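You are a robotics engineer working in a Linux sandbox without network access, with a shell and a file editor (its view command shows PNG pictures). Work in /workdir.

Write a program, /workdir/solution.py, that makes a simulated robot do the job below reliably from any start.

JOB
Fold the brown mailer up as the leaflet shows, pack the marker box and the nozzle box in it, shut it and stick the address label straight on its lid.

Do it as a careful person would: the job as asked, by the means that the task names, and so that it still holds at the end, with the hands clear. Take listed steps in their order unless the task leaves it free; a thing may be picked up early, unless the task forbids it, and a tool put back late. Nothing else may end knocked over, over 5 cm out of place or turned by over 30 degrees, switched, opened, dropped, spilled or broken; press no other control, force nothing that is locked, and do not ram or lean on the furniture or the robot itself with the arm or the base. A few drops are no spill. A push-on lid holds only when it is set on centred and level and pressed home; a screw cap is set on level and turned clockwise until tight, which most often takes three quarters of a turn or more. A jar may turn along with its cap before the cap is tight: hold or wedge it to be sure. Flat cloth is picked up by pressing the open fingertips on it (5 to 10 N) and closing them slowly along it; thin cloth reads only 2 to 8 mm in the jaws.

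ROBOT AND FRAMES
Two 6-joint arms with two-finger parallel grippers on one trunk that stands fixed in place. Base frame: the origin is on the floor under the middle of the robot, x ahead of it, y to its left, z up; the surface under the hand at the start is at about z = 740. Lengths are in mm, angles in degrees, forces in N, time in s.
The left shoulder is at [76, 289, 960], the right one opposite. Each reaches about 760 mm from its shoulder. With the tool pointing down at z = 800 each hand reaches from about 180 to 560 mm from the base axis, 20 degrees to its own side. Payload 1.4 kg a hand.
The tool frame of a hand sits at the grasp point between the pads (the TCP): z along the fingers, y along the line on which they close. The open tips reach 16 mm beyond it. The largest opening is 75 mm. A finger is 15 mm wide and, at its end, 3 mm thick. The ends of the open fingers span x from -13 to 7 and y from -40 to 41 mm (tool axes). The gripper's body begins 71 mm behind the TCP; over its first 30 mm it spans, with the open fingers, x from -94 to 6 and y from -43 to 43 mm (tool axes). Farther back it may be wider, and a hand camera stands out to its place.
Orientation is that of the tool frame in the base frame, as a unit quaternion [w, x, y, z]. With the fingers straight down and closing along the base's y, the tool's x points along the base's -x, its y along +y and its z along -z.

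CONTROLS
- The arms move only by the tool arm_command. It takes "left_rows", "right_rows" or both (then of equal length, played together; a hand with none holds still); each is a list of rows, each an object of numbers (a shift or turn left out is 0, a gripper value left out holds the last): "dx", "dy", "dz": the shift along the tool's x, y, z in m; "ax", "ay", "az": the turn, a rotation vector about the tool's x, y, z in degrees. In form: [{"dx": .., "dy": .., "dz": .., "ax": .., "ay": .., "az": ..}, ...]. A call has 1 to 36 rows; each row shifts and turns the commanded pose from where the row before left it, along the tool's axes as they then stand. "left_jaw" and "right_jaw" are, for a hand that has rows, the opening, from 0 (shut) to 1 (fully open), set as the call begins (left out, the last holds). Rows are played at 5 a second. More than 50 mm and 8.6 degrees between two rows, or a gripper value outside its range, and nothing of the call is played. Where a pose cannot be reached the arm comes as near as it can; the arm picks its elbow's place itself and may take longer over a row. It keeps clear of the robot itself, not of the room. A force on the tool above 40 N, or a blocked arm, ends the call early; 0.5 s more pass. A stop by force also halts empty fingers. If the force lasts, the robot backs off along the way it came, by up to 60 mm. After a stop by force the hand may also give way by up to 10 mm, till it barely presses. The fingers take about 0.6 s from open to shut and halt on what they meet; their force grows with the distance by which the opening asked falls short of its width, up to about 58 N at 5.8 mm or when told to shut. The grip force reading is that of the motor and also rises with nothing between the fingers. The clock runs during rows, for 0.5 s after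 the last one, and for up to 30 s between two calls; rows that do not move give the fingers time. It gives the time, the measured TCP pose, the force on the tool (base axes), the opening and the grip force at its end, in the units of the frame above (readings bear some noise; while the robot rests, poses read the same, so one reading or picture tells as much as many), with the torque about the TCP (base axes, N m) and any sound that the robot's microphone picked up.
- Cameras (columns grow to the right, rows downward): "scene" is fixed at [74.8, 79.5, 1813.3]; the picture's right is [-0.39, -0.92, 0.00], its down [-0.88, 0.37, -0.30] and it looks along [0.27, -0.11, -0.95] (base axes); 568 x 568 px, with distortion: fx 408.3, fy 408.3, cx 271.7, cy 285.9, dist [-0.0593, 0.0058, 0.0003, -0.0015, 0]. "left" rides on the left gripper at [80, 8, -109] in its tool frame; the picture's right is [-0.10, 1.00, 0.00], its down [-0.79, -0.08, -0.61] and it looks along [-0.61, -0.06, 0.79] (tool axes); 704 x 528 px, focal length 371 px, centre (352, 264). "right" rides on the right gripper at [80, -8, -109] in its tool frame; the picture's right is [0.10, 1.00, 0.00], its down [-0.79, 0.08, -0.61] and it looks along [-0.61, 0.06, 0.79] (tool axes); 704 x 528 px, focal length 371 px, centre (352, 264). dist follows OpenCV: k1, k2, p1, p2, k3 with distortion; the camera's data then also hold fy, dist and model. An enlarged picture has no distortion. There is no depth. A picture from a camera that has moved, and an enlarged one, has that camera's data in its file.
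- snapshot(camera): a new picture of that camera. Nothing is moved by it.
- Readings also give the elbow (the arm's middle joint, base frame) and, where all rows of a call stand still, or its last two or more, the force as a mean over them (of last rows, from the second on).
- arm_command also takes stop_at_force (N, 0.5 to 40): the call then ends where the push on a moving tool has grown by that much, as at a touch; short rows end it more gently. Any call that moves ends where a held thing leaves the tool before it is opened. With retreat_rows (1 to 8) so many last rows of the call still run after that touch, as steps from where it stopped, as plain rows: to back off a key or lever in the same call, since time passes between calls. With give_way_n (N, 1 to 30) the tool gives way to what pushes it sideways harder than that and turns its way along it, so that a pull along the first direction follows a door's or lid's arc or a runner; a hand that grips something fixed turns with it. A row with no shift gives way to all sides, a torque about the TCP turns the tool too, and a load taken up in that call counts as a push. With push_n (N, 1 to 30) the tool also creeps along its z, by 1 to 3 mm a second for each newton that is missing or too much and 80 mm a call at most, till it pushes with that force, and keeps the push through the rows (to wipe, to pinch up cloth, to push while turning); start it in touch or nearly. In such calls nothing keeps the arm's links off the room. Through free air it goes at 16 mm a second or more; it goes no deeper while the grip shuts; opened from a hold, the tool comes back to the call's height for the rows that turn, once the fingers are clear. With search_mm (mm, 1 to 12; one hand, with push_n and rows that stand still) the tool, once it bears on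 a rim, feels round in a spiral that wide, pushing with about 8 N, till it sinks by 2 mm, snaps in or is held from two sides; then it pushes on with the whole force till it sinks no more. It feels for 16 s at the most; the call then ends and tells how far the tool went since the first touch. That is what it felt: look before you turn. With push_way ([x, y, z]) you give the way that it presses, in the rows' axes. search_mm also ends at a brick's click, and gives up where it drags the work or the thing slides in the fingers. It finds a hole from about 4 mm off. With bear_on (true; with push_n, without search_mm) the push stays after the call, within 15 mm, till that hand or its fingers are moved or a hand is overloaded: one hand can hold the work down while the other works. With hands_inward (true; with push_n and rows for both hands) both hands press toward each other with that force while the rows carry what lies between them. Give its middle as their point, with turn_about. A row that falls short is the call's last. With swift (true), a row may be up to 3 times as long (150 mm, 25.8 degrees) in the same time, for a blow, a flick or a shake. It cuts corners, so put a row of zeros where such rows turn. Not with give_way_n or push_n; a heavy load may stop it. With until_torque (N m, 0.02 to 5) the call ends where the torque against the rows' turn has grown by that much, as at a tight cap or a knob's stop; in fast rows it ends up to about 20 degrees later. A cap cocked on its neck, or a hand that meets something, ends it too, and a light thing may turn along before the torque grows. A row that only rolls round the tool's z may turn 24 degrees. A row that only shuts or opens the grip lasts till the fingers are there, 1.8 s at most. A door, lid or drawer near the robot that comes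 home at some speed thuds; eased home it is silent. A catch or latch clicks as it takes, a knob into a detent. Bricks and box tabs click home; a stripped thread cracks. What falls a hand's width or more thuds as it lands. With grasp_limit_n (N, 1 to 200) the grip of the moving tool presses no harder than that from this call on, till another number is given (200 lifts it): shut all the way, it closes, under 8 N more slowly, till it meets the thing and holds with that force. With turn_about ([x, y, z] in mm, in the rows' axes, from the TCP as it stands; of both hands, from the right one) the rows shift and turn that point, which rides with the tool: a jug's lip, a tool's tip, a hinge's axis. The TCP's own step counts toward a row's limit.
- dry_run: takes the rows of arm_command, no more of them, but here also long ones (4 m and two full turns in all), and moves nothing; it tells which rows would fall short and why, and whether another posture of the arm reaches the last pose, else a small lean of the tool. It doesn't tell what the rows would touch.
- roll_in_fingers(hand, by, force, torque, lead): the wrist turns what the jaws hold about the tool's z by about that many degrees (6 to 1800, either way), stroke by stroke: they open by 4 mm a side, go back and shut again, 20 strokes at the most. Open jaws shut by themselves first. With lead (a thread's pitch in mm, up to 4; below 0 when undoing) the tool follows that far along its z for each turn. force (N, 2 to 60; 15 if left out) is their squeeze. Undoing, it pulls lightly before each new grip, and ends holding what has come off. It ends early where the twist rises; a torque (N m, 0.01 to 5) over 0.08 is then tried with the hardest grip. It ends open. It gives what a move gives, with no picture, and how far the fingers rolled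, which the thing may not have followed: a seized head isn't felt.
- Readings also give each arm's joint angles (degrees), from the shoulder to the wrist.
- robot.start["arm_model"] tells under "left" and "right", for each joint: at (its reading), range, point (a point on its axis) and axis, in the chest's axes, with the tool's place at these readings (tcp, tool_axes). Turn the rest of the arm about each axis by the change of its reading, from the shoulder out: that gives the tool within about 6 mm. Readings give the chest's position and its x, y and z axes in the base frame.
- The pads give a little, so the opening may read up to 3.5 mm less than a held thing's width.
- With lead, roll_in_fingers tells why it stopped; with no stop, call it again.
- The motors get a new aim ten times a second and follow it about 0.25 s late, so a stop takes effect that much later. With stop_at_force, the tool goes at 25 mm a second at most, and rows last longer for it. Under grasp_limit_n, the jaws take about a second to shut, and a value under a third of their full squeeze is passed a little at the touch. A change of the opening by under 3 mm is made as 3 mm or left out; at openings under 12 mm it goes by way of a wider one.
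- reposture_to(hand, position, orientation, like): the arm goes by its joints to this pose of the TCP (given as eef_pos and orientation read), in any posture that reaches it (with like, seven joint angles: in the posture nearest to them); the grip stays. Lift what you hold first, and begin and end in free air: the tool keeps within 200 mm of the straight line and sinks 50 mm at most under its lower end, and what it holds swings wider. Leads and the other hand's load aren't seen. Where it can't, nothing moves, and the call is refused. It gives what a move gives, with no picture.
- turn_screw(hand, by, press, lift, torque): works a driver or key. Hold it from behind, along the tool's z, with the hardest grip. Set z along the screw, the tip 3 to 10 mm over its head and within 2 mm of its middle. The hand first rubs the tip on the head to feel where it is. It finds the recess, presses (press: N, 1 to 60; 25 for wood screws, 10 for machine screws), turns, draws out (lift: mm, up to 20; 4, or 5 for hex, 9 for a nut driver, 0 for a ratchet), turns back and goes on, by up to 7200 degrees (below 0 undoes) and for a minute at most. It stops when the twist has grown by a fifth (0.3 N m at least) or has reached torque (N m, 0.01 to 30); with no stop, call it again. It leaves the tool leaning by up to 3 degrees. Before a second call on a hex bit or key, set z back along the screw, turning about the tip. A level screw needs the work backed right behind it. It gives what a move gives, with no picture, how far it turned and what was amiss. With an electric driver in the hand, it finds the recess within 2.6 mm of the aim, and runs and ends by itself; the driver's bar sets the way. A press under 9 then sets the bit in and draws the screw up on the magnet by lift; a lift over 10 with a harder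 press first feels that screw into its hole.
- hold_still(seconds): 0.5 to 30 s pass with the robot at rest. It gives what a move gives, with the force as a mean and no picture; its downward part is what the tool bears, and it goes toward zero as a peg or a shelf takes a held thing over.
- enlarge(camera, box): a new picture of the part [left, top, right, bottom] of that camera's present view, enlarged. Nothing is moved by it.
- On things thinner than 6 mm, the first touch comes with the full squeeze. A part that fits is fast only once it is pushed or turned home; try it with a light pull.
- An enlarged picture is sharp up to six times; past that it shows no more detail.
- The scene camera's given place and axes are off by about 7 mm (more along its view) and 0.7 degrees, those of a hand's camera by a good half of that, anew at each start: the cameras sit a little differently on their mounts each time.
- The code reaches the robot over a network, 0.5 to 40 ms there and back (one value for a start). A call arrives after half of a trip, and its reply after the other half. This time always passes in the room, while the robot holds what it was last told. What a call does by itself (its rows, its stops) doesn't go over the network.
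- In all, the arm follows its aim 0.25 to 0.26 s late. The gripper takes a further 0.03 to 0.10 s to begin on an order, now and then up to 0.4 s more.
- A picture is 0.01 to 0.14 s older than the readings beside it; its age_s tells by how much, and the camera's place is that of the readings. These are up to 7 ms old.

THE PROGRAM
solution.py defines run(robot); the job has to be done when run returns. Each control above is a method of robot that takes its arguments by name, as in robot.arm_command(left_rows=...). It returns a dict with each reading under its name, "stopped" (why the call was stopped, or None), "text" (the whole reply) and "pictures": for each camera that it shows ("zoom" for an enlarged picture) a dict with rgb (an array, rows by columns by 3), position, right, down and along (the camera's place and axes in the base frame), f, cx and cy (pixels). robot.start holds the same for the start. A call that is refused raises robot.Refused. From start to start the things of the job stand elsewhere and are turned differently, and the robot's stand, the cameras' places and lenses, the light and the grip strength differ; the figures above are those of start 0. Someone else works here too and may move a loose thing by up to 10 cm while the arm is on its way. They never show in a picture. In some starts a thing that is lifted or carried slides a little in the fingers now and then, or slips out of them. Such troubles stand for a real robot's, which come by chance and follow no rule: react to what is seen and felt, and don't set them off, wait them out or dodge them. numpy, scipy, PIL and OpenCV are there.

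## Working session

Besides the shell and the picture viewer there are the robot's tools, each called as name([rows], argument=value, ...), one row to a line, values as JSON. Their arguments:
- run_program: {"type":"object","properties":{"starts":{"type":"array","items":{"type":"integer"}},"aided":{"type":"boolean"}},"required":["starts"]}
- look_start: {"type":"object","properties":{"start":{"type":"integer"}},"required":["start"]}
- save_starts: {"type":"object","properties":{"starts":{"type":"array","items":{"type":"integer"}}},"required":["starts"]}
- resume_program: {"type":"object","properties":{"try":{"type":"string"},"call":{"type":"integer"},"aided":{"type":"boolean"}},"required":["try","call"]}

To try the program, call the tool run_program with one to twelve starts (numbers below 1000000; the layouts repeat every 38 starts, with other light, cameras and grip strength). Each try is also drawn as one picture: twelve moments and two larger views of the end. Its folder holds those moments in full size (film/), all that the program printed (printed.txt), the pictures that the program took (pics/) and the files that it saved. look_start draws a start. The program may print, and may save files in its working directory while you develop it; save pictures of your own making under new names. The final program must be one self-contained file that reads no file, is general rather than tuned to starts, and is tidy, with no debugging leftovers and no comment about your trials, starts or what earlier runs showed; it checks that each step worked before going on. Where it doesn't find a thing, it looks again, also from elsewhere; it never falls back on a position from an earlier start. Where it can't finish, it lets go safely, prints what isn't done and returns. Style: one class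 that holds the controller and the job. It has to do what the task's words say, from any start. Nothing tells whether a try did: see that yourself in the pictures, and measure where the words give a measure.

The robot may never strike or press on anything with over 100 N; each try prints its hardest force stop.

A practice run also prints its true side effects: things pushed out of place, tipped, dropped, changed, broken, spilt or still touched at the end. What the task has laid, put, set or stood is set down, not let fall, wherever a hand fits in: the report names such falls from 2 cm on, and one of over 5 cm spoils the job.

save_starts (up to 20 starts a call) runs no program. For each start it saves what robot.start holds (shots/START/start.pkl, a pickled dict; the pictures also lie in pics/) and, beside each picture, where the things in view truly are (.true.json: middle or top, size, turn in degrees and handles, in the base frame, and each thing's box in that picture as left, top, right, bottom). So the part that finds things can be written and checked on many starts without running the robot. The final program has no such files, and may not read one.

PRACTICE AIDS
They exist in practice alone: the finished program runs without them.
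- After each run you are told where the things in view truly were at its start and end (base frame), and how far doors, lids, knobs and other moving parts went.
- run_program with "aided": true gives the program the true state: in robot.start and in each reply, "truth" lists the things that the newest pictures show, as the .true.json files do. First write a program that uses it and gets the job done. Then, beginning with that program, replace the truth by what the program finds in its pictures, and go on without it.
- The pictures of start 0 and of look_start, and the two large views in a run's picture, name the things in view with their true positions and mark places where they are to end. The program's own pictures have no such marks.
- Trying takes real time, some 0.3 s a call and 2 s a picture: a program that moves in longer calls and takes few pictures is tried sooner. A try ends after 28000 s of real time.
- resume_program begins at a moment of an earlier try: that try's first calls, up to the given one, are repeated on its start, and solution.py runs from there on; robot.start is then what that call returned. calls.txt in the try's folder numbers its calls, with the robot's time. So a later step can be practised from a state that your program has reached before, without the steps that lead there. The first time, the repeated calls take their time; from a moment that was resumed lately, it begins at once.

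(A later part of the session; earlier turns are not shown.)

```bash
cd /workdir; cat w/ctl.py; for s in 232 236 238 229 228 237; do echo == $s; cat runs/087_start$s/printed.txt; ls runs/087_start$s | tr '\n' ' '; done
```

```text
from geo import *


class Ctl:
    def __init__(self, robot):
        self.robot, self.reading, self.heard = robot, robot.start, ''
        self.dry = None                                          # in a rehearsal: what may be touched, and the least room so far
        chest = pose(self.reading['chest position'], np.array(self.reading['chest axes']).T)
        self.arm = {h: arm_of(self.reading['arm_model'][h], chest) for h in HANDS}
        self.offset = {h: np.zeros(6) for h in HANDS}            # what the joint readings lack
        self.stand = np.eye(4)                                   # how the trunk truly stands
        self.mount = {c: np.zeros(6) for c in (*HANDS, 'scene')}  # error in the pose of each camera
        self.jaw = {h: 75. for h in HANDS}
        self.aim, self.sent, self.goal, self.way, self.load = {}, {}, {}, {}, {}
        self.adrift = {h: False for h in HANDS}
        for h in HANDS:
            self.anchor(h)
        self.lens = {c: self.view(c, self.reading['pictures'][c]) for c in self.mount}
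        self.where, self.angles = {}, {n: 0. for n in PANELS}
        self.share = 0.                                          # how much of the mailer's outline the last look has found
        self.locked, self.packed = (), ()
        self.shifted = self.pressed = self.labelled = self.dabbed = self.straight = False
        self.peeled = None                                       # the grip in which the right hand holds the label
        self.table = 160, 1100                                   # its front and back edge
        self.random = np.random.default_rng(0)

    # ---- readings

    @property
    def M(self):
        return self.where['mailer']

    def call(self, name, **arguments):
        try:
            reply = getattr(self.robot, name)(**arguments)
        except self.robot.Refused as refusal:
            raise RuntimeError(f'the robot refused: {refusal}') from None
        if 'left_eef_pos' in reply:
            self.reading = reply
            self.heard += ' '.join(re.findall(r'heard: (.*)', reply['text']))
        return reply

    def expect(self, fact, trouble):
        if not (fact or self.dry):
            raise RuntimeError(trouble)

    def read(self, h):
        w, *v = self.reading[h + '_orientation']
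        return pose(self.reading[h + '_eef_pos'], Rotation.from_quat([*v, w]).as_matrix()) @ TIP

    def joints(self, h):
        if self.dry:
            return self.goal[h]
        return ik(self.arm[h], self.read(h), np.delete(self.reading[h + '_joint angles'], 2), -5)[0] - PLAY * self.way[h]

    def tool(self, h, q=None):
        """Where the fingertips truly are at these joint readings (the present ones if left out)."""
        return self.stand @ fk(self.arm[h], (self.joints(h) if q is None else q) + self.offset[h])

    def meant(self, h):
        """The pose that the hand was last sent to, in the mailer's frame."""
        return inv(self.M) @ self.tool(h, self.goal[h])

    def at(self, h):
        return inv(self.M) @ self.tool(h)

    def lag(self, h):
        return (self.meant(h) - self.at(h))[:3, 3]

    def anchor(self, h):
        self.aim[h], self.way[h], self.load[h] = self.read(h), np.zeros(6), FREE
        self.goal[h] = self.sent[h] = self.joints(h)

    # ---- planning

    def solve(self, h, G, q=None):
        """Joint readings that put the fingertips at G, or None."""
        for seed in (self.goal[h], HOME) if q is None else (q,):
            q, short = ik(self.arm[h], inv(self.stand) @ G, seed + self.offset[h])
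            if short < 3:
                return q - self.offset[h]
        return None

    def spheres(self, h, q, jaw):
        centres, radii = bulk(self.arm[h], q + self.offset[h], jaw)
        return put(self.stand, centres), radii

    def parts(self, *names):
        return [part for name in names if name in self.where for part in bodies(name, self.where[name], self.angles)]

    def apart(self, h, centres, radii, postures):
        """Free room between spheres of an arm and the rest of the robot, its other arm being as `postures` say."""
        g = OTHER[h]
        others, sizes = self.spheres(g, postures[g], self.jaw[g])
        room = (np.linalg.norm(centres[..., None, :] - others, axis=-1) - sizes - radii[:, None]).min((-1, -2))
        return np.minimum(room + 10 * (postures is self.sent), box_gap(centres, radii, PLATFORM))

    def clearance(self, h, q, jaw, touching=()):
        """Free room round the arm in each posture; `touching` names what it may come close to, or its 'fingers'."""
        centres, radii = self.spheres(h, q, jaw)
        if 'fingers' in touching:
            centres, radii = np.delete(centres, FINGERS, -2), np.delete(radii, FINGERS)
        room = self.apart(h, centres, radii, self.goal)
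        if 'table' not in touching:
            room = np.minimum(room, (centres[..., 2] - radii).min(-1) - TABLE)
        for box in self.obstacles(touching):
            room = np.minimum(room, box_gap(centres, radii, box))
        return room

    def obstacles(self, but):
        return [(F @ body.centre, body.half) for F, body in self.parts(*(name for name in self.where if name not in but))]

    def rehearse(self, M, action, *arguments):
        """The least room that the arms would have for an action with the mailer at M; nothing moves."""
        ghost = copy.copy(self)
        for name in ('where', 'angles', 'goal', 'sent', 'way', 'load', 'jaw'):
            setattr(ghost, name, dict(getattr(self, name)))
        ghost.where['mailer'], ghost.dry = M, SimpleNamespace(touching=('table', 'mailer'), room=99)
        try:
            getattr(ghost, action)(*arguments)
        except RuntimeError:
            return -99
        return ghost.dry.room

    def allow(self, *names):
        """Tells a rehearsal which things the hands may come close to from now on."""
        if self.dry:
            self.dry.touching = 'table', *names

    def route(self, h, end, jaw):
        """Postures from the present one to `end` that keep clear of everything known."""
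        start = self.goal[h]
        need = min(20, *(self.clearance(h, np.array([start, end]), jaw) - 2))
        t = np.linspace(0, 1, 31)
        bumps = np.sin(np.pi * t[:, None] * [1, 2, 3])
        line = start + t[:, None] * (end - start)
        wanted = np.minimum(20, need + 150 * np.minimum(t, 1 - t))
        if (self.clearance(h, line, jaw) > wanted - 1).all():
            return line
        low, high = self.arm[h].range.T + np.array([[3], [-3]]) - self.offset[h]
        best = np.zeros((3, 6))
        for attempt in range(40):
            tries = best + self.random.normal(size=(24, 3, 6)) * np.array([[12], [7], [4]]) * self.random.random((24, 1, 1))
            tries[0] = best
            paths = np.clip(line + bumps @ tries, np.minimum(low, line), np.maximum(high, line))
            lack = np.maximum(wanted - self.clearance(h, paths, jaw), 0)
            pick = np.argmin(lack.sum(1) + lack.max(1) + .02 * np.abs(tries).sum((1, 2)))
            best = tries[pick]
            if lack[pick].max() < (1 if attempt < 25 else 8):
                return paths[pick]
        raise RuntimeError(f'no clear way for the {h} hand')

    # ---- moving

    def place(self, p, R, force=O, moment=O):
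        """A waypoint given in the mailer's frame: fingertip pose, and the force and moment to exert there."""
        return self.M @ pose(p, R), np.r_[self.M[:3, :3] @ force, self.M[:3, :3] @ moment]

    def rows(self, h, poses):
        """Rows that take the hand's aim through the poses; for each row the pose that it heads for; the aims before and after each."""
        rows, heads, aims = [], [], [self.aim[h]]
        for k, B in enumerate(poses):
            A = self.aim[h]
            far, turn = gap(A @ inv(TIP), B @ inv(TIP))
            n = int(max(far / 44, turn / 8)) + 1
            if len(rows) + n > 36:
                break
            for i in range(1, n + 1):
                G = between(A, B, i / n)
                D = TIP @ inv(self.aim[h]) @ G @ inv(TIP)
                rows.append(dict(zip(('dx', 'dy', 'dz', 'ax', 'ay', 'az'), map(float, [*D[:3, 3] / 1000, *rotvec(D[:3, :3])]))))
                heads.append(k)
                aims.append(G)
                self.aim[h] = G
        return rows, heads, aims

    def play(self, h, postures, **options):
        """Sends the hand through the postures. A flap that parts from the fingers, or a row that falls a little short, only interrupts it."""
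        if self.dry:
            self.sent[h] = postures[-1]
            return
        poses, g = list(fk(self.arm[h], np.array(postures))), OTHER[h]
        for _ in range(12):
            rows, heads, aims = self.rows(h, poses)
            reply = self.call('arm_command', **{h + '_rows': rows, h + '_jaw': self.jaw[h] / 75}, **options)
            stopped, short = reply['stopped'] or '', re.search(r'out of reach.*?row (\d+).*?short by (\d+)', reply['text'])
            if 'left the tool' in stopped:
                held = self.aim[g]
                for hand in HANDS:
                    self.aim[hand], self.adrift[hand] = self.read(hand), True
                self.call('arm_command', **{g + '_rows': self.rows(g, [held])[0]})
                row = re.search(r'row (\d+)', stopped)
                poses = poses[heads[min(int(row[1]), len(heads)) - 1] if row else 0:]
            elif stopped or 'out of reach' in reply['text'] and not (short and int(short[2]) < 14):
                break
            elif short:
                row = min(int(short[1]), len(heads))
                share = int(short[2]) / max(gap(*(aim @ inv(TIP) for aim in aims[row - 1:row + 1]))[0], int(short[2]), 1)
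                self.aim[h], self.adrift[h], poses = between(aims[row], aims[row - 1], share), True, poses[heads[row - 1] + 1:]
            else:
                poses = poses[heads[-1] + 1:]
            if not poses:
                self.sent[h] = postures[-1]
                return
        for hand in HANDS if stopped else (h,):
            self.anchor(hand)
            self.adrift[hand] = True
        raise RuntimeError(f"the {h} arm was stopped: {stopped or 'out of reach'}")

    def follow(self, h, path, firm=False, **options):
        """Plays (posture, load) pairs, leading each joint by what the load and its friction hold back.
        If `firm`, the lead against friction keeps its direction, so that a hand that presses on something goes on pressing."""
        arm, postures = self.arm[h], []
        gives, strain = map(np.array, zip(*(yielding(arm, q, load) for q, load in [(self.goal[h], self.load[h]), *path])))
        last, *leads = np.array([self.goal[h], *(q for q, _ in path)]) + gives / np.maximum(strain, 1)[:, None]
        for lead in leads:
            self.way[h] = np.clip(self.way[h] + (lead - last) / .1 * (not firm), -1, 1)
            postures.append(lead + DEAD * self.way[h])
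            last = lead
        self.goal[h], self.load[h] = path[-1]
        if self.dry:
            apart = self.apart(h, *self.spheres(h, np.array(postures), self.jaw[h]), self.sent).min()
            self.dry.room = min(self.dry.room, apart, 3 * apart, 100 * (1.2 - strain.max()),
                                self.clearance(h, np.array([q for q, _ in path]), self.jaw[h], self.dry.touching).min())
        self.play(h, postures, **options)

    def move(self, h, waypoints, step=20, turn=6, **options):
        """Straight lines through the waypoints, at most `step` mm and `turn` degrees a row."""
        q, load, path = self.goal[h], self.load[h], []
        A = self.tool(h, q)
        for B, wanted in waypoints:
            far, angle = gap(A, B)
            change = np.linalg.norm((wanted - load) * [1, 1, 1, .01, .01, .01])
            n = int(max(far / step, angle / turn, change / step * 5) - .01) + 1
            for i in range(1, n + 1):
                q = self.solve(h, between(A, B, i / n), q)
                if q is None:
                    raise RuntimeError(f'the {h} hand cannot reach {B[:3, 3].round()}')
                path.append((q, load + (wanted - load) * i / n))
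            A, load = B, wanted
        self.follow(h, path, **options)

    def travel(self, h, waypoint, jaw=None):
        """Goes to a pose through free air, round whatever is in the way."""
        end = self.solve(h, waypoint[0])
        if end is None:
            raise RuntimeError(f'the {h} hand cannot reach {waypoint[0][:3, 3].round()}')
        jaw = self.jaw[h] if jaw is None else jaw
        path = np.array([end, end]) if self.dry else self.route(h, end, max(jaw, self.jaw[h]))
        run = np.r_[0, np.cumsum(np.abs(np.diff(path, axis=0) * [1.5, 1.3, 1.3, 1, 1, .8]).max(1))] + np.linspace(0, 1e-6, len(path))
        marks = np.linspace(0, run[-1], int(run[-1] / 6) + 2)[1:]
        self.jaw[h] = jaw
        self.follow(h, [(q, FREE) for q in np.array([np.interp(marks, run, joint) for joint in path.T]).T])
        if self.adrift[h] and not self.dry:
            self.realign(h)

    def realign(self, h):
        """After a stop the robot's aim is not quite known: names it outright."""
        G = self.aim[h] @ inv(TIP)
        self.call('reposture_to', hand=h, position=G[:3, 3].tolist(), orientation=np.roll(Rotation.from_matrix(G[:3, :3]).as_quat(), 1).tolist())
        self.adrift[h] = False

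    def grip(self, h, jaw, limit=200):
        self.jaw[h] = jaw
        self.play(h, [self.sent[h]] * 4, grasp_limit_n=limit)
        return self.reading[h + '_width']

    def settle(self, h, within=1.):
        """Nudges the joints past their friction till the fingertips are where they were sent."""
        for _ in range(4):
            q = self.joints(h)
            if gap(self.tool(h, q), self.tool(h, self.goal[h]))[0] < within:
                return
            error = self.goal[h] - q
            moving = np.abs(error) > .04
            taut = (self.sent[h] - q) * np.sign(error) > .7 * DEAD
            self.way[h] = np.where(moving, np.sign(error), self.way[h])
            self.play(h, [np.where(moving, np.where(taut, self.sent[h] + error, self.goal[h] + .8 * DEAD * np.sign(error)), self.sent[h])])

    def wait(self, seconds):
        if not self.dry:
            self.call('hold_still', seconds=seconds)

    def lift(self, h, by=40, way=Z):
        """Takes the load off, then draws the hand away."""
        G = self.meant(h)
        self.move(h, [self.place(G[:3, 3] + way * d, G[:3, :3]) for d in (2, by)])

    def park(self, h):
        """Takes the hand out of the way, farther where it would hide the mailer from the scene camera."""
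        g, eye = SIDE[h], self.lens['scene'].C[:3, 3]
        x, y = self.M[:2, 3] if 'mailer' in self.where else (400, 0)
        rays = unit(np.array([(x + a, y + b, TABLE + 30) for a in range(-100, 201, 50) for b in range(-150, 151, 50)]) - eye)
        options = []
        for cost, p, camera in ((0, [290, -g * 400, 930], [-1, -g * .7, 0]), (.1, [120, -g * 520, 960], [-1, g * .3, 0])):
            G = pose(p, tilt(unit(camera)))
            centres, radii = self.spheres(h, self.solve(h, G, HOME), 75)
            hidden = (np.linalg.norm(np.cross((centres - eye)[:, None], rays), axis=-1) < 1.2 * radii[:, None]).any(0)
            options.append((cost + hidden.mean(), G))
        G = min(options, key=lambda option: option[0])[1]
        if gap(G, self.tool(h, self.goal[h]))[0] > 30:
            self.travel(h, (G, FREE))
        if self.jaw[h] < 75 and not (self.peeled and h == 'right'):
            self.grip(h, 75)
== 232
Trouble while trying to prise up the front wall: the right arm was stopped: stopped in row 1 (right hand): the arm was blocked; the commanded pose is now the measured one.
Trouble while trying to finish the job: there is no place for the mailer.
Not done: stick the label on, press the label down.
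calls.txt film film.png pics printed.txt solution.py == 236
Trouble while trying to finish the job: there is no place for the mailer.
Not done: fold the left back ear, prise up the front wall, raise the front wall, fold the right front ear, fold the left front ear, raise the back wall, lock the first side wall, lock the second side wall, pack the marker box, pack the nozzle box, fold the right wing, fold the left wing, crease the tuck flap, shut the lid, stick the label on, press the label down.
calls.txt film film.png pics printed.txt solution.py == 238
Trouble while trying to stick the label on: the right hand missed the label.
Trouble while trying to finish the job: there is no place for the mailer.
Not done: stick the label on, press the label down.
calls.txt film film.png pics printed.txt solution.py == 229
Trouble while trying to pack the nozzle box: the nozzle box is not where it was.
Trouble while trying to shut the lid: the mailer is not where it was.
Trouble while trying to shut the lid: the mailer is not where it was.
Trouble while trying to shut the lid: the mailer is not where it was.
Trouble while trying to shut the lid: the mailer is not where it was.
Trouble while trying to shut the lid: the mailer is not where it was.
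Trouble while trying to finish the job: six tries to shut the lid have failed.
Not done: shut the lid, stick the label on, press the label down.
calls.txt film film.png pics printed.txt solution.py == 228
Trouble while trying to pack the marker box: the left hand cannot reach [453. -82. 869.].
Trouble while trying to pack the nozzle box: the left hand cannot reach [462. -88. 840.].
The mailer is folded, packed, shut and labelled.
calls.txt film film.png pics printed.txt solution.py == 237
Trouble while trying to pack the nozzle box: the nozzle box has moved.
Trouble while trying to pack the nozzle box: the nozzle box is not where it was.
Not done: get the label straight on the lid.
calls.txt film film.png pics printed.txt solution.py 
```

```bash
cd /workdir; cat w/ops.py
```

```text
from eye import *


class Ops(Eye):
    # ---- handling the mailer

    def finger(self, p, R, toward, jaw, force=O):
        """A waypoint that puts the pad of the finger on the side `toward` at p."""
        back = -np.sign(R[:, 1] @ toward) * R[:, 1] * jaw / 2
        return self.place(p + back, R, force, np.cross(-back, force))

    def verify(self):
        """Looks again with the hands close to the mailer, and gives up the move if the mailer has gone."""
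        self.expect(self.look() < 20 and self.share > .3, 'the mailer is not where it was')

    def hold(self, h, p, jaw=75, lean=35, force=15, turn=0, against=O):
        """Presses the mailer down at p with both fingertips."""
        p, best = np.array([*p, 0.])[:3], (-99, np.eye(3))
        for more, round_by in ((0, 0), (9, 0), (15, -20), (0, -30), (-14, 0), (0, 30), (-14, -40), (15, -55)):
            out = heading((turn + round_by) * SIDE[h]) * SIDE[h]
            R = tilt(out, (-out, min(lean + more, 40)))
            low, high = (self.solve(h, self.M @ pose(P, R)) for P in (p, p + 35 * Z - 10 * out))
            room = -99 if low is None or high is None else min(
                self.clearance(h, low, jaw, ['fingers']), 60 * (1.1 - yielding(self.arm[h], low, np.r_[-force * Z, O])[1]))
            best = (room, R) if room > best[0] + 4 else best
            if best[0] > 6:
                break
        R = best[1]
        self.travel(h, self.place(p + 35 * Z, R), jaw)
        self.verify()
        self.move(h, [self.place(p + 12 * Z, R)])
        self.settle(h, 2)
        self.move(h, [self.place(p + 5 * Z, R), self.place(p + 4 * Z, R, against - force * Z)], 12)

    def bear(self, h, G, force=O, high=0):
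        """Sends a hand that holds the mailer to G, raised by `high` or bearing on the mailer with a force."""
        self.move(h, [self.place(G[:3, 3] + high * Z, G[:3, :3], force)], 8)

    def take(self, h, name, camera, lean):
        """Pinches an upright flap from above; gives the place and the orientation of the grip."""
        panel, F = PANELS[name], folded(np.eye(4), self.angles)[name]
        p = put(F, panel.hinge + (26 * panel.out + 86 * Y if 'ear' in name else 42 * panel.out + 45 * camera))
        across = np.eye(3) - np.outer(F[:3, 2], F[:3, 2])
        R = frame(across @ tilt(camera, (-camera, lean))[:, 2], across @ camera)
        self.travel(h, self.place(p - 55 * R[:, 2], R), 28)
        self.verify()
        self.move(h, [self.place(p, R)], 10)
        self.settle(h, 1.5)
        self.pinch(h, name, 30)
        return p, R

    def release(self, h):
        self.grip(h, 24)
        self.lift(h, 55, -self.meant(h)[:3, 2])

    def carry(self, M, h, *handle):
        """Moves the mailer to M by a flap."""
        p, R = self.take(h, *handle)
        self.move(h, [self.place(p + Z, R)])
        self.where['mailer'] = M
        self.move(h, [self.place(p + Z, R)], 12, 3)
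        self.settle(h, 2)
        self.release(h)

    def drag(self, M, h, turn):
        """Shifts the mailer to M under two fingertips, in short pulls that let no force build up."""
        shut = self.angles['lid'] > 80
        self.hold(h, (0, 0, 63 * shut), 60, 12, 7, turn)
        G, pressed, friction = self.meant(h), self.at(h), 3.
        for _ in range(30):
            way = put(inv(self.M), M[:3, 3])
            if np.linalg.norm(way) < 4:
                break
            self.where['mailer'] = self.M @ pose(way * min(1, 14 / np.linalg.norm(way)))
            self.bear(h, G, friction * unit(way) - 7 * Z)
            behind = (pressed - self.at(h))[:3, 3] * [1, 1, 0] * (not self.dry)
            self.where['mailer'], friction = self.M @ pose(-behind), np.clip(friction + .1 * behind @ unit(way), 1, 8)
        self.bear(h, G, -7 * Z)
        self.lift(h)

    def peel(self, h, holder, push=7.5, jaw=32):
        """Raises a flat back ear by the friction of one pad on its edge, far enough for it to stay off the table."""
        g, u, name, top = OTHER[h], SIDE[h] * X, f'{h} back ear', 44
        hinge = 89.9 * u + 82 * Y + .5 * Z

        def way(a, inward=0, up=0, out=0, high=0, leaning=None):
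            R = tilt(-Y, (Y, 10), (-u, 8 + max(0, (leaning or a) - 14) * .55))
            G = self.finger(hinge + swung(u, a, 52.1 + out) + high * Z, R, u, jaw)[0]
            return G, self.place(O, R, swung(u, a, -inward, up))[1]

        self.travel(h, way(0, out=8, high=30), jaw)
        self.hold(g, *holder, against=u * push / 4)
        self.verify()
        self.move(h, [way(0, out=5, high=7)], 6)
        self.settle(h)
        self.move(h, [way(0, 0, -2, 3), way(0, 0, -4, 3)], 4)
        self.move(h, [way(0, 5, -4), way(0, push, -4)], 4, firm=True)
        for angles in ((0, 1, 2, 4, 7, 10, 13), (15, 17, 19), (22, 25, 28), (33, 38, top)):
            self.move(h, [way(a, push * (1 - max(0, a - 24) / 60), push / 4 * min(1, (a + 1) / 14)) for a in angles], 4)
            self.expect(self.lag(h) @ swung(u, angles[-1], 1) < 18, f'the {h} hand slipped off the {name}')
        self.wait(4)
        self.move(h, [way(top * .7, 4, 1, leaning=top)] + [way(top * .45, out=out, high=high, leaning=top) for out, high in ((0, 0), (15, 0), (15, 35))], 8)
        self.angles[name] = 22.

    def prise(self, h, lean, slope):
        """Slips a finger under the flat front wall while the other hand lifts the blank by an ear, then bends the wall up."""
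        g, u, top, force = OTHER[h], SIDE[h] * X, 66, 4.

        def way(a, up=0, off=O):
            R = tilt(u, (-u, 15), (Y, np.interp(a, (20, top), (slope, 24))))
            p = 34 * u - 56.4 * Y + swung(-Y, a, 64.8) + 19 * R[:, 2] + off
            return self.finger(p, R, -Y, self.jaw[h], swung(-Y, a, -.3 * up, up))

        if self.dry and slope < 40:
            self.dry.room = (slope - 44) * .375                  # the wall rests less surely on a steep finger: a last resort
        self.jaw[h] = 75
        self.travel(h, way(17, off=40 * Z - 26 * Y))
        p, R = self.take(g, f'{g} back ear', -Y, lean)
        self.move(h, [way(17, off=4 * Z - 26 * Y)], 10)
        self.move(g, [self.place(p + 50 * Z, rot(X * -3) @ R)], 8)
        self.move(h, [way(17)], 6)
        self.settle(h, 1.5)
        for high in (24, 16, 9, 3):
            if self.lag(g)[2] > -6:
                self.move(g, [self.place(p + high * Z, R)], 6)
        self.release(g)
        self.hold(g, -28 * u + 5 * Y, 36, 35, 16, 10)
        for a in np.linspace(24, top, 5):
            self.move(h, [way(a, force)], 5)
            force = np.clip(force + .15 * self.lag(h) @ swung(-Y, a, 0, 1), 1, 9)
        self.wait(5)
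        self.move(h, [way(48, force / 2), way(30), way(30, off=-22 * Y), way(30, off=50 * Z - 22 * Y)], 8)
        self.angles['front wall'] = 33.

    def fold(self, h, name, along, length, camera, holder, side, force, top):
        """Pushes a raised flap over as far as it goes, so that it springs back to about upright."""
        u, rest = PANELS[name].out, np.clip(self.angles[name], 12, 70)
        hinge = PANELS[name].hinge + along

        def way(a, inward=0, up=0, off=O):
            p = hinge + swung(u, a, length) + swung(u, max(a, 65), -13, -4)
            p[2] = max(p[2], 2.5 + 6 * np.sin(np.radians(side)))
            return self.place(p + off, tilt(camera, (-camera, side), (-u, np.interp(a, (30, 90), (20, 30)))), swung(u, a, -inward, up))

        self.travel(h, way(rest, off=14 * u + 30 * Z), 0)
        if holder:
            self.hold(OTHER[h], *holder)
        self.verify()
        self.move(h, [way(rest, off=12 * u)], 8)
        self.settle(h, 1.5)
        self.move(h, [way(rest), way(rest, 3 * (rest < 40))] +
                  [way(a, np.interp(a, (20, 60), (force, 0)), .8 * force) for a in np.arange(rest + 4, 60, 8)], 5)
        for a in np.linspace(72, top, 6):
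            self.move(h, [way(a, 0, force)], 6)
            force = np.clip(force + .15 * self.lag(h) @ swung(u, a, 0, 1), 1, 12)
        self.wait(8)
        self.angles[name] = .62 * (top - 12) if self.lag(h) @ swung(u, top, 0, 1) < 7.5 else 62.
        self.move(h, [way(top - 75 * t, 0, force * (1 - t)) for t in (.2, .4, .6, .8, 1)] + [way(top - 75, off=8 * u + 40 * Z)], 10)

    def front_wall(self, h):
        u = SIDE[h] * X
        self.fold(h, 'front wall', 68 * u, 64.8, u, (35 * Y - 15 * u, 16, 40, 16, 20), 25, 4.5, 145)

    def back_ear(self, h):
        name, holder = f'{h} back ear', (45 * Y, 75, 25, 15, 0)
        if self.angles[name] < 14:
            self.peel(h, holder)
            holder = None
        self.fold(h, name, 84 * Y, 52.1, -Y, holder, 12, 2.5, 153)

    def front_ear(self, side, h):
        """Pinches an ear of the upright front wall from above and twists it in."""
        g, name = SIDE[side], f'{side} front ear'
        rest = np.clip(self.angles[name], 0, 70)
        skew = max(0, 20 - rest)

        def way(ear, wall=86, high=0, skew=0):
            up = swung(-Y, wall, 1)
            p = np.array([g * 89.9, -56.4, MID]) + up * (38 + high) + rot(up * g * ear) @ X * g * 28
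            return self.place(p, frame(-up, rot(up * g * (ear + skew)) @ X * -g))

        self.hold(OTHER[h], (-SIDE[h] * 165, 5), force=15)
        self.travel(h, way(rest, self.angles['front wall'], 50, skew), 40)
        self.verify()
        self.move(h, [way(rest, self.angles['front wall'], 0, skew)], 10)
        self.settle(h, 1.5)
        self.pinch(h, name, 25)
        self.move(h, [way(a) for a in np.linspace(rest + skew, 150, 14)], turn=5)
        self.wait(8)
        self.move(h, [way(a) for a in (135, 120, 105, 90, 85)])
        self.grip(h, 25)
        self.move(h, [way(85, high=55)])
        self.angles[name] = 85.

    def pinch(self, h, name, limit=200, least=1.):
        self.expect(self.grip(h, 0, limit) > least, f'the {h} hand missed the {name}')

    def swing(self, h, keep=False):
        """Turns the back wall up by an ear, as far as the wrist goes. Unless it is kept, it is let spring back."""
        g, name, rest = SIDE[h], f'{h} back ear', np.clip(self.angles['back wall'], 0, 88)
        slant = 42 if keep else min(rest, 42)
        top = 48 + slant

        def way(b, press=0, high=0):
            F = folded(np.eye(4), {'back wall': b, name: self.angles[name]})[name]
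            z, x = F[:3, :3] @ heading(slant * g) * -g, F[:3, :3] @ rot(Z * slant * g) @ -Y
            p = put(F, [g * (89.9 + 22), 56.4 + 26, MID]) - z * high
            return self.place(p, frame(z, x), -press * Z, X * press * (56.6 + p[1]))

        self.travel(h, way(rest, high=55), 26)
        self.verify()
        self.move(h, [way(rest)], 10)
        self.settle(h, 1.5)
        self.pinch(h, name)
        self.move(h, [way(b, min(3, .2 * (b - rest)) if rest < 5 else 2 * (b - rest) / (top - rest)) for b in np.linspace(rest, top, 10)[1:]], turn=3)
        self.angles['back wall'] = top
        if not keep:
            self.wait(8)
            self.angles['back wall'] = end = max(rest, .65 * (top - 13))
            self.move(h, [way(b, 2 * (b - end) / (top - end)) for b in np.linspace(top, end, 5)[1:]], turn=4)
            self.grip(h, 26)
            self.move(h, [way(end, high=55)])

    def back_wall(self, h):
        """Creases the back wall, stroke by stroke, till it stays well up."""
        self.hold(OTHER[h], (-30 * SIDE[h], -10), 50, 30, 15)
        for _ in range(5):
            if self.angles['back wall'] < 39:
                self.swing(h)
                self.look('back wall')

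    def side_wall(self, h):
        """Locks a side wall. The other hand holds the back wall up by its ear, or the mailer by the wall that is locked."""
        g = OTHER[h]
        if g in self.locked:
            self.travel(g, self.astride(g, 90), 34)
            self.verify()
            self.move(g, [self.astride(g, 45), self.astride(g, 22)], 10)
            self.settle(g, 2)
            self.pinch(g, f'{g} wall', least=4)
        else:
            self.swing(g, True)
        (self.gather if self.angles[f'{h} inner wall'] > 30 else self.heave)(h)
        self.lock(h)

    def astride(self, h, z, press=0, lean=46, cant=0):
        """A waypoint with the fingers on both sides of a rolled wall, and the palm on its top when z is low."""
        u = SIDE[h] * X
        R = tilt(-Y, (Y, lean), (u, cant))
        return self.place((90 + .45 * cant) * u + 28 * Y + z * Z, R, -press * Z, np.cross(R @ [6, 0, -87], -press * Z))

    def wall_finger(self, h, p, y, side, lean, force=O):
        """A waypoint for the inner finger of the hand that rolls a side wall."""
        u = SIDE[h] * X
        return self.finger(p + y * Y, tilt(-Y, (Y, side), (-u, lean)), -u, self.jaw[h], force)

    def heave(self, h):
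        """Slips a finger under a side wall while the other hand lifts the mailer, raises the wall and bends it over the ears."""
        g = OTHER[h]
        u, held = SIDE[h] * X, self.meant(g)
        hinge, raised = 93.2 * u + MID * Z, pose(held[:3, 3], rot(Y * -3 * SIDE[h] * (g in self.locked)) @ held[:3, :3])

        def rising(a, force=1.5, off=O):
            lean = np.interp(a, (10, 60), (32, 20))
            p = hinge + swung(u, a, 135) + swung(u, max(a, 85 - lean), -np.interp(a, (20, 90), (21, 28)), -4)
            return self.wall_finger(h, p + off, np.interp(a, (15, 60), (24, 6)), np.interp(a, (10, 70), (8, 38)), lean, swung(u, a, 0, force))

        self.jaw[h] = 0
        self.travel(h, rising(10, 0, 24 * u + 35 * Z))
        self.bear(g, raised, high=38)
        self.move(h, [rising(10, 0, 18 * u)], 8)
        self.settle(h, 1.5)
        self.move(h, [rising(10, 0), rising(18, .5)], 6)
        self.bear(g, held)
        self.bear(g, held, -8 * Z)
        self.move(h, [rising(a) for a in np.linspace(24, 60, 6)], 8)
        for self.jaw[h] in (14, 32, 50):
            self.move(h, [rising(60)] * 2, 8)
        self.move(h, [rising(a) for a in (70, 80, 90)] +
                  [self.wall_finger(h, hinge + 65 * Z - 3 * u + swung(u, a, 42, -4), 6, 38, 20, swung(u, a, 0, 3)) for a in (105, 130, 155)], 8)

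    def gather(self, h):
        """Pushes a side wall that has sprung back upright with the outer finger, and only then brings the inner one down."""
        g, u, rest = OTHER[h], SIDE[h] * X, np.clip(self.angles[f'{h} outer wall'], 40, 80)

        def way(a, push=0, off=O):
            R = tilt(-Y, (Y, 38), (-u, np.interp(a, (50, 90), (44, 36))))
            return self.finger(93.2 * u + 6 * Y + swung(u, a, 46, -2) + off, R, u, 75, swung(u, a, 0, push))

        self.bear(g, self.meant(g), -8 * Z)
        self.travel(h, way(rest, off=28 * u + 55 * Z), 75)
        self.move(h, [way(rest, off=28 * u), way(rest)], 8)
        self.move(h, [way(a, 1.5) for a in np.linspace(rest, 90, 5)[1:]], 8)
        self.jaw[h] = 62
        self.move(h, [self.wall_finger(h, 43 * u + 80 * Z, 6, 38, 29, -1.5 * u)], 8)
        self.jaw[h] = 50

    def roll(self, h):
        """Tucks a side wall in behind the ears."""
        u, panels = SIDE[h] * X, [f'{h} {name}' for name in ('outer wall', 'wall top', 'inner wall')]
        self.angles.update(zip(panels, (51., 40., 63.)))
        self.move(h, [self.wall_finger(h, 48 * u + 70 * Z, 6, 38, 20, -3 * Z), self.wall_finger(h, 48 * u + 54 * Z, 10, 40, 10, -3 * Z)], 8)
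        if self.lag(h)[2] > 11:
            self.angles.update(dict.fromkeys(panels, 0.))
            raise RuntimeError(f'the {h} wall has slipped off the finger')
        self.jaw[h] = 25
        self.move(h, [self.wall_finger(h, 72 * u + 50 * Z, 12, 42, 0, -2 * Z)], 4, grasp_limit_n=200)
        self.wait(3)
        self.move(h, [self.wall_finger(h, 74 * u + 26 * Z, 26, 46, 0, -Z)], 6)
        self.expect(self.lag(h)[2] > -20, f'the {h} wall does not go in behind the ears')

    def latch(self, h):
        """Holds the tabs of a rolled wall over their slots, between fingers that hardly squeeze, and presses them home with the palm."""
        self.heard, press = '', 21
        for width in (10.3, 9.8, 10.7, 10, 9.4, 10.4, 11.1, 9.9, 10.6, 9.2) * 2:
            try:
                self.jaw[h] = 15
                self.move(h, [self.astride(h, 19)] * 2, 12)
                self.grip(h, width)
                self.move(h, [self.astride(h, 15, 3)] + [self.astride(h, 14, press)] * 4, 12)
            except RuntimeError:
                press -= 2
                if self.dry or press < 15:
                    raise
            if 'click' in self.heard or self.dry:
                return

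    def level(self, h, lean):
        """Bears on the inner edge of a latched wall with the palm canted, so that the wall's top stays down."""
        self.jaw[h], z = 32, 13 + 1.2 * (lean - 46)
        self.move(h, [self.astride(h, z + 11, 0, lean, 10), self.astride(h, z + 3, 2, lean, 10)], 8, 3)
        self.move(h, [self.astride(h, z, 17, lean, 10)], 12)
        self.wait(8)
        self.move(h, [self.astride(h, z + 11, 0, lean, 10), self.astride(h, 26)], 12)

    def lock(self, h):
        """Rolls a raised side wall in and latches it. If that fails, the hand opens wide, so as not to take the mailer along."""
        try:
            self.roll(h)
            self.latch(h)
            self.grip(h, 16)
            self.wait(3)
            self.expect('click' in self.heard, f'the {h} wall did not click home')
        except RuntimeError:
            if not self.dry:
                self.grip(h, 70)
                self.lift(h, 90)
            raise
        self.locked += (h,)
        self.angles.update({f'{h} {name}': 90. for name in ('outer wall', 'wall top', 'inner wall', 'front ear', 'back ear')})
        self.angles.update({'front wall': 90., 'back wall': 90.})
        self.move(h, [self.astride(h, 22)], 12)
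        if not self.dry:
            for lean in islice((lean for lean in (50, 46) if self.rehearse(self.M, 'level', h, lean) > -3), 1):
                self.level(h, lean)
```

```bash
cd /workdir; cat w/eye.py
```

```text
from ctl import *


class Eye(Ctl):
    # ---- seeing

    def view(self, camera, picture):
        """A picture with its camera's pose on what carries it, and that carrier's joint readings."""
        U, _, V = np.linalg.svd(np.c_[picture['right'], picture['down'], picture['along']])
        given, fixed = pose(picture['position'], U @ V), camera == 'scene'
        view = SimpleNamespace(camera=camera, rgb=picture['rgb'], f=picture['f'], centre=np.array([picture['cx'], picture['cy']]),
                               seat=given if fixed else inv(self.read(camera)) @ given, q=None if fixed else self.joints(camera))
        view.C = self.eye(view, view.q)
        return view

    def eye(self, view, q):
        """The true pose of a view's camera when its arm reads q."""
        error = self.mount[view.camera]
        seat = pose(view.seat[:3, 3] + error[:3], rot(error[3:]) @ view.seat[:3, :3])
        return seat if q is None else self.tool(view.camera, q) @ seat

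    def hide(self, view, names=()):
        """Marks what the arms and the named things cover in a view, and with these things all that lies off the table."""
        view.hidden = silhouette(view.rgb.shape[:2], self.parts(*names), lambda P: project(view, P)[0])
        view.hidden = cv2.dilate(view.hidden, np.ones((9, 9), 'u1'))
        if names:
            v, u = np.indices(view.hidden.shape, 'f4')
            dx, dz = ((u - view.centre[0]) * row[0] + (v - view.centre[1]) * row[1] + view.f * row[2] for row in view.C[[0, 2]])
            x = view.C[0, 3] + dx * (TABLE - view.C[2, 3]) / np.minimum(dz, -1)
            view.hidden[(x < self.table[0]) | (x > self.table[1])] = 1
        for h in HANDS:
            centres, radii = self.spheres(h, self.joints(h), self.reading[h + '_width'])
            for u, scale, r in zip(*project(view, centres), radii):
                if scale * r < .45 * view.f:
                    cv2.circle(view.hidden, u.round().astype(int).tolist(), int(scale * (1.2 * r + 4)), 1, -1)
        return view

    def shoot(self, camera, points=None, names=()):
        """A new picture; that of the scene camera is enlarged to the points."""
        if camera != 'scene':
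            return self.hide(self.view(camera, self.call('snapshot', camera=camera)['pictures'][camera]), names)
        u, size = project(self.lens[camera], points)[0], len(self.lens[camera].rgb)
        half = np.clip(np.ptp(u, axis=0).max() / 2 + 12, 45, size / 2)
        middle = np.clip((u.min(0) + u.max(0)) / 2, half, size - half)
        return self.hide(self.view(camera, self.call('enlarge', camera=camera, box=[*map(float, middle - half), *map(float, middle + half)])['pictures']['zoom']), names)

    def views(self, name, cameras=('scene', *HANDS), margin=25):
        """New pictures from those cameras that have the thing in sight."""
        parts, views = self.parts(name), []
        others = [n for n in self.where if n != name] if name == 'mailer' else []
        for camera in cameras:
            lens = SimpleNamespace(**vars(self.lens[camera]))
            lens.C = self.eye(lens, None if camera == 'scene' else self.joints(camera))
            if len(self.contour(self.hide(lens, others), parts)[0]) > 15:
                points = corners_of(parts)
                views.append(self.shoot(camera, np.r_[points + margin, points - margin, points + margin * (X - Y), points - margin * (X - Y)], others))
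        return views

    def contour(self, view, parts):
        """The rim points (level, index) that bound a thing's silhouette in a view, and the way out of it at each."""
        P, along = rims_of(parts), np.concatenate([body.along @ F[:3, :3].T for F, body in parts])
        out = unit(np.cross(along, P[0] - view.C[:3, 3]) + 1e-9)
        out = np.array([-out, out]) * np.where((out * (P[1] - P[0])).sum(-1) < 0, -1, 1)[:, None]
        u, scale = project(view, P)
        mask = silhouette(view.rgb.shape[:2], parts, lambda Q: project(view, Q)[0]) | view.hidden
        clear = (sample(view.hidden, u, 1) == 0) & (scale < view.f / 30)
        for far in (.3, 3):
            clear &= sample(mask, project(view, P + out * (far + 1.5 / scale)[..., None])[0], 1) == 0
        level, index = np.nonzero(clear)
        return level, index, out[level, index]

    def fit(self, views, name, M, spread, hinges=None, reaches=(14, 9, 6, 4, 2.5, 2), wobble=1.):
        """Moves a thing's model, within `spread` and the hinges' spreads, till its silhouette meets the pictures' edges.
        Each view may be turned a little as well, since no camera is quite where it is thought to be."""
        hinges = hinges or {}
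        images, count = [likeness(view.rgb, name, project(view, M[:3, 3])[1]) for view in views], 6 + len(hinges)
        prior = np.r_[spread, list(hinges.values()), np.repeat([wobble * (.03 if view.camera == 'scene' else .3) for view in views], 3)] ** -2.

        def state(x):
            return M @ nudge(x), {**self.angles, **{n: self.angles[n] + d for n, d in zip(hinges, x[6:])}}

        x = np.zeros(len(prior))
        for reach in reaches:
            parts = bodies(name, *state(x))
            P = rims_of(parts)
            slopes = np.array([(rims_of(bodies(name, *state(x + .05 * e))) - P) / .05 for e in np.eye(len(x))[:count]])
            J, misses, shown = [np.zeros((0, len(x)))], [np.zeros(0)], 0
            for k, view, image in zip(range(count, len(x), 3), views, images):
                level, index, out = self.contour(view, parts)
                rays = P[level, index] - view.C[:3, 3]
                points = view.C[:3, 3] + rays @ rot(x[k:k + 3]).T
                steps = np.maximum(reach / 14, .4 / project(view, points)[1])[:, None] * np.arange(-17, 18)
                u = project(view, points[:, None] + out[:, None] * steps[..., None])[0]
                values, covered = np.cumsum(sample(image, u), 1), np.cumsum(sample(view.hidden, u, 1), 1)
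                edges = (2 * values[:, 4:-4] - values[:, :-8] - values[:, 8:]) / 4 * (covered[:, 8:] == covered[:, :-8])
                peak = np.clip((edges * (1 - np.linspace(-.6, .6, edges.shape[1]) ** 2)).argmax(1), 1, edges.shape[1] - 2)
                a, b, c = (edges[np.arange(len(peak)), peak + i] for i in (-1, 0, 1))
                miss = (peak - 12.5 + np.clip((a - c) / (2 * (a - 2 * b + c) - 1e-6), -1, 1)) * steps[:, 18]
                rows = np.zeros((len(index), len(x)))
                rows[:, :count], rows[:, k:k + 3] = (slopes[:, level, index] * out).sum(-1).T, np.radians(np.cross(rays, out))
                J.append(rows[b > .14])
                misses.append(miss[b > .14])
                shown += len(index)
            J, misses, d = np.concatenate(J), np.concatenate(misses), np.zeros(len(x))
            for _ in range(5):
                rest = misses - J @ d
                weight = 1 / (1 + (rest / max(.9, reach / 4)) ** 2) / 6
                known = J.T @ (J * weight[:, None]) + np.diag(prior)
                d = np.linalg.solve(known, J.T @ (weight * misses) - prior * x)
            x = x + d
        met = np.sum(np.abs(rest) < 1.8)
        return SimpleNamespace(M=state(x)[0], angles=state(x)[1], met=met, share=met / max(shown, 1), cov=np.linalg.inv(known)[:6, :6])

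    def search(self, views, name, middle, span, yaws, z=None, cell=4, whole=True):
        """The pose within `span` of `middle` where a thing's silhouette stands out best in the pictures."""
        z = (TABLE if name == 'mailer' else SHAPES[name][0]) if z is None else z
        size = np.linalg.norm(corners_of(bodies(name, np.eye(4), self.angles)), axis=1).max()
        k, (m, n) = int(1.15 * size / cell) + 8, (np.ones(2) * span / cell).astype(int)
        grid = np.stack(np.meshgrid(np.arange(-m - k, m + k + 1) * cell + middle[0], np.arange(-n - k, n + k + 1) * cell + middle[1], z, indexing='ij'), -1)[:, :, 0]
        tops = []
        for view in views:
            u = project(view, grid)[0]
            seen = (sample(view.hidden, u, 1) == 0).astype('f4')
            tops.append((seen, seen * sample(likeness(view.rgb, name, whole * project(view, grid[m + k, n + k])[1]), u)))
        best = []
        for yaw in yaws:
            sums, parts = np.zeros((2, 2, 2 * m + 1, 2 * n + 1)), bodies(name, flat(*middle[:2], yaw, z), self.angles)
            for view, top in zip(views, tops):
                eye = view.C[:3, 3]
                inside = silhouette((2 * k + 1,) * 2, parts, lambda P: ((eye + (P - eye) * (eye[2] - z) / np.maximum(eye[2] - P[:, 2:], 20))[:, 1::-1] - middle[1::-1]) / cell + k)
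                ring = cv2.dilate(inside, np.ones((9, 9), 'u1')) - inside
                sums += [[cv2.matchTemplate(image, (mask / max(mask.sum(), 1)).astype('f4'), cv2.TM_CCORR) for image in top] for mask in (inside, ring)]
            means = sums[:, 1] / (sums[:, 0] + 1e-3)
            score = (means[0] - means[1]) * np.sqrt(np.clip(sums[:, 0].min(0) / .8, 0, 1))
            i, j = np.unravel_index(score.argmax(), score.shape)
            best.append((score[i, j], middle[0] + (i - m) * cell, middle[1] + (j - n) * cell, yaw))
        score, *found = max(best)
        return flat(*found, z), score

    def vantages(self, h, point, count, far=(190, 340)):
        """Postures, as unlike each other as may be, in which the hand's camera looks at the point."""
        q = self.random.uniform([-95, -10, 20, -50, 50, -108], [95, 100, 150, 80, 130, 108], (60000, 6))
        tools = self.tool(h, q)
        seen = np.einsum('nji,nj->ni', tools[:, :3, :3], point - tools[:, :3, 3])
        Q = put(inv(self.lens[h].seat), seen)
        q = q[(tools[:, 2, 2] < -.6) & (Q[:, 2] > far[0]) & (Q[:, 2] < far[1]) & (np.abs(Q[:, 0]) < .4 * Q[:, 2]) &
              (np.abs(Q[:, 1] / Q[:, 2] + .28) < .22) & (np.abs(tools[:, 1, 3] - point[1]) < 200) &
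              (tools[:, 2, :3] @ self.lens[h].seat[:3, 3] + tools[:, 2, 3] > point[2] + 175)]
        q = q[self.clearance(h, q, 75) > 45]
        chosen = []
        while len(chosen) < min(count, len(q)):
            apart = [np.linalg.norm((q - p) * [1, 1, 1, 1, 1.5, .7], axis=1) for p in chosen or [q.mean(0)]]
            chosen.append(q[np.min(apart, 0).argmax() if chosen else apart[0].argmin()])
        return sorted(chosen, key=lambda p: p[5])

    def find(self, views, name, middle=(450, 0), span=(280, 620), z=None):
        """Searches the pictures for a thing and fits it there; None if nothing looks like it."""
        cell, least = {'mailer': (6, .35), 'leaflet': (6, .33), 'board': (4, .3), 'label': (3, .6)}.get(name, (3, .22))
        yaws = np.arange(*{'mailer': (-180, 180), 'leaflet': (-108, -71)}.get(name, (-180, 0)), 6)
        M, score = self.search(views, name, np.array(middle), np.array(span), yaws, z, cell, False)
        M, near = self.search(views, name, M[:3, 3], 10 * cell, yaws, z, cell)
        if max(score, near * (name not in BOXES)) < least:
            return None
        M = self.search(views, name, M[:3, 3], 5 * cell, yaw_of(M) + np.arange(-6, 7, 2), z, cell)[0]
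        return self.refine(views, name, M)

    def refine(self, views, name, M):
        return self.fit(views, name, M, [12, 12, .01, .01, .01, 5], reaches=(12, 8, 5, 3, 2))

    def discover(self, *names, least=0):
        """Finds things on the table. The hands look from at least so many more places, and from others while any is missing."""
        views = [self.shoot('scene', np.array([(x, y, TABLE) for x in (150, 750) for y in (-620, 620)]))] + [self.shoot(h) for h in HANDS]
        missing = list(names)
        for count, (h, x, y) in enumerate(((None, 0, 0), ('left', 460, 340), ('right', 480, -390), ('left', 380, 120), ('right', 380, -150),
                                           ('left', 350, 420), ('right', 350, -480))):
            for q in self.vantages(h, np.array([x, y, TABLE + 40]), 1, (300, 440)) if h else ():
                self.travel(h, (self.tool(h, q), FREE), 75)
                views.append(self.shoot(h))
                self.park(h)
            for name in list(missing) * (count >= least):
                near = {'mailer': ((400, -40), (210, 350)), 'leaflet': ((620, 0), (240, 620)),
                        'board': (self.where.get(BOXES[0], np.eye(4))[:2, 3], (140, 140))}
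                if fit := self.find(views, name, *near.get(name, ())):
                    self.where[name] = fit.M
                    missing.remove(name)
            if not missing:
                return
        raise RuntimeError(f"cannot find the {' or the '.join(missing)}")

    def scan(self, views, M, hinge):
        """The angle of a hinge at which the mailer's silhouette best covers the brown in the pictures."""
        angles = np.arange(0, 97, 4)
        gains = -np.abs(angles - self.angles[hinge]) * 8.
        for view in views:
            worth = (np.clip(likeness(view.rgb, 'mailer'), 0, 1) - .5) * (view.hidden == 0) / project(view, M[:3, 3])[1] ** 2
            for i, angle in enumerate(angles):
                parts = bodies('mailer', M, {**self.angles, hinge: angle})
                gains[i] += worth[silhouette(worth.shape, parts, lambda P: project(view, P)[0]) > 0].sum()
        return float(angles[gains.argmax()])

    def match(self, views, M, hinges):
        """Fits the mailer from M on: first its place, then the angles of the named hinges as well."""
        spread, before = [8, 8, .01, .01, .01, 3], self.angles
        fit = self.fit(views, 'mailer', M, spread)
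        if hinges:
            self.angles = dict(before)
            for hinge in hinges:
                self.angles[hinge] = self.scan(views, fit.M, hinge)
            fit = self.fit(views, 'mailer', fit.M, spread, dict.fromkeys(hinges, 5))
        self.angles = before
        return fit

    def look(self, *hinges):
        """Finds the mailer anew, with the angles of the named hinges. Tells how far it lies from where it was thought to be."""
        if self.dry:
            return 0
        before = self.M
        fit = self.match(self.views('mailer'), before, hinges)
        if fit.share < .65:
            views = self.views('mailer', margin=120)
            moved = self.match(views, self.search(views, 'mailer', before[:3, 3], 140, yaw_of(before) + np.arange(-40, 41, 4))[0], hinges)
            fit = moved if moved.share > fit.share + .1 else fit
        self.where['mailer'], self.angles, self.share = flat(*fit.M[:2, 3], yaw_of(fit.M)), fit.angles, fit.share
        far, turn = gap(before, self.M)
        return far + 2 * turn

    def sight(self, name, cameras, span):
        """The best fit of a small thing near its last place; None if nothing there looks like it."""
        before, views = self.where[name], self.views(name, cameras, 40)
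        fit, found = self.refine(views, name, before), self.find(views, name, before[:2, 3], (span, span), before[2, 3])
        return fit if found and found.met <= 1.1 * fit.met else found

    def locate(self, name, cameras):
        """Finds a small thing anew near its last place, and gives up the move if it has gone."""
        if not self.dry:
            before, fit = self.where[name], self.sight(name, cameras, 45)
            self.expect(fit, f'the {name} is not where it was')
            self.where[name] = M = fit.M if fit.M[:3, 0] @ before[:3, 0] > 0 else fit.M @ flat(0, 0, 180, 0)
            self.expect(fit.share > .45 and gap(M, before)[0] < 22 and gap(M, before)[1] < 20, f'the {name} has moved')

    def within_grasp(self, name, h, in_doubt):
        """Whether a box still lies between the open fingers; `in_doubt` where the picture does not tell."""
        fit = not self.dry and self.sight(name, [h], 75)
        return (np.abs(put(inv(self.where[name]), fit.M[:3, 3])[:2]) < (20, 10)).all() if fit and fit.share > .55 else in_doubt

    def fingertips(self, h, views):
        """Pixels of the open fingers' ends, which are dark in all of the hand's pictures."""
        red, lens = np.max([view.rgb[..., 0] for view in views], 0).astype('f4'), SimpleNamespace(**vars(self.lens[h]))
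        lens.C, found = lens.seat, []
        for u, v in project(lens, FINGER_ENDS)[0].astype(int):
            patch = cv2.resize(red[v - 40:v + 50, u - 40:u + 40], None, fx=4, fy=4, interpolation=cv2.INTER_CUBIC)
            dark = patch < (np.percentile(patch[:80], 30) + np.percentile(patch[-100:], 15)) / 2
            _, labels, sizes, _ = cv2.connectedComponentsWithStats(cv2.morphologyEx(dark.astype('u1'), cv2.MORPH_OPEN, np.ones((9, 9), 'u1')))
            rows, columns = np.nonzero(labels == 1 + sizes[1:, 4].argmax())
            found.append([u - 40.5 + (columns[rows < rows.min() + 12].mean() + .5) / 4, v - 40.5 + rows.min() / 4])
        return np.array(found)

    def adjust(self, sights, ends):
        """Solves for the errors of joints, trunk and cameras that make all sights of the flat blank agree."""
        spread = np.r_[np.tile([1, 1, 1, 2, 2.5, 2.5, 3, 3, 3, .3, .3, .3], 2), 10, 10, 8, .5, .5, 1, 5, .5, 1, 30, 30, 10]
        start, trunk = self.M, pose([0, 0, 900])
        weights = [np.linalg.inv(np.linalg.cholesky(cov / 4 + np.diag([.7] * 3 + [.17] * 3) ** 2 * (view.camera != 'scene'))) for view, _, cov in sights]

        def misses(x):
            errors = x * spread
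            for i, h in enumerate(HANDS):
                self.offset[h], self.mount[h] = errors[12 * i:12 * i + 6], errors[12 * i + 6:12 * i + 12]
            self.mount['scene'], self.stand = errors[24:30], trunk @ nudge(np.r_[0, 0, errors[30:33], 0]) @ inv(trunk)
            self.where['mailer'], out = start @ flat(*errors[33:], 0), [x]
            for (view, seen, _), weight in zip(sights, weights):
                E = inv(self.eye(view, view.q) @ seen) @ self.M
                out.append(weight @ np.r_[E[:3, 3], np.degrees(cv2.Rodrigues(E[:3, :3])[0][:, 0])])
            for h in HANDS:
                lens = SimpleNamespace(**{**vars(self.lens[h]), 'C': self.eye(self.lens[h], None)})
                out.append((project(lens, FINGER_ENDS)[0] - ends[h]).ravel() / .8)
            return np.concatenate(out)

        x = np.zeros(36)
        for scale in (100, 10, 4, 3, 3):
            rest = misses(x)
            J = np.array([misses(x + 1e-3 * e) - rest for e in np.eye(36)]).T * 1e3
            weight = np.r_[np.ones(36), 1 / (1 + (rest[36:] / scale) ** 2)]
            x -= np.linalg.solve(J.T @ (J * weight[:, None]), J.T @ (weight * rest))
        return misses(x)

    def calibrate(self):
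        """Looks at the flat blank from many postures to learn where the hands and cameras truly are."""
        for _ in range(3):
            views = self.views('mailer', ['scene'])
            for h in HANDS:
                for q in self.vantages(h, self.M[:3, 3], 9):
                    self.travel(h, (self.tool(h, q), FREE), 75)
                    views.append(self.shoot(h, names=['leaflet', 'board']))
                self.park(h)
            if self.solve_errors(views + self.views('mailer', ['scene'])):
                self.find_table(views)
                return
            self.discover('mailer')
        raise RuntimeError('the pictures of the blank do not agree')

    def solve_errors(self, views):
        """Calibrates from pictures of the flat blank; false if the blank moved between them."""
        ends = {h: self.fingertips(h, [view for view in views if view.camera == h]) for h in HANDS}
        for reaches in ((24, 16, 10, 6, 4, 2.5, 2), (8, 5, 3, 2, 2)):
            sights = []
            for view in views:
                view.C, M = self.eye(view, view.q), self.M
                if reaches[0] > 10:
                    M = self.search([view], 'mailer', M[:3, 3], 42, yaw_of(M) + np.arange(-6, 7, 3), cell=6)[0]
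                fit = self.fit([view], 'mailer', M, [30, 30, 20, 4, 4, 4], reaches=reaches, wobble=.01)
                if fit.share > .6 and fit.met > 30:
                    sights.append((view, inv(view.C) @ fit.M, fit.cov))
            misses = self.adjust(sights, ends)[36:-8].reshape(-1, 6)
        good = [view.camera for (view, _, _), miss in zip(sights, misses) if np.linalg.norm(miss) < 8]
        return min(map(good.count, HANDS)) >= 5 and good.count('scene') == 2

    def find_table(self, views):
        """Finds the table's front and back edge, where its grey gives way to the redder floor."""
        ahead = np.arange(160, 1100, 3.)
        grid, green, count = np.array([[(x, y, TABLE) for y in range(-300, 301, 10)] for x in ahead]), 0, 0
        for view in views:
            view.C = self.eye(view, view.q)
            u = project(view, grid)[0]
            seen = sample(view.hidden | silhouette(view.hidden.shape, self.parts('mailer', 'leaflet'), lambda P: project(view, P)[0]), u, 1) == 0
            r, g, b = (sample(view.rgb[..., c].astype('f4'), u) for c in range(3))
            green, count = green + (seen * np.clip((g - r) / (r + g + b + 40), -.03, .03)).sum(1), count + seen.sum(1)
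        front, back = ahead <= max(160, self.M[0, 3] - 100), ahead > self.M[0, 3] + 250
        least = min(-.012, (np.median((green / (count + 3))[~front & ~back]) - .03) / 2)
        sums = np.r_[0, np.cumsum((green - least * count) / (count + 10))[:-1]]
        self.table = ahead[sums[front].argmin()], ahead[back][sums[back].argmax()]
```

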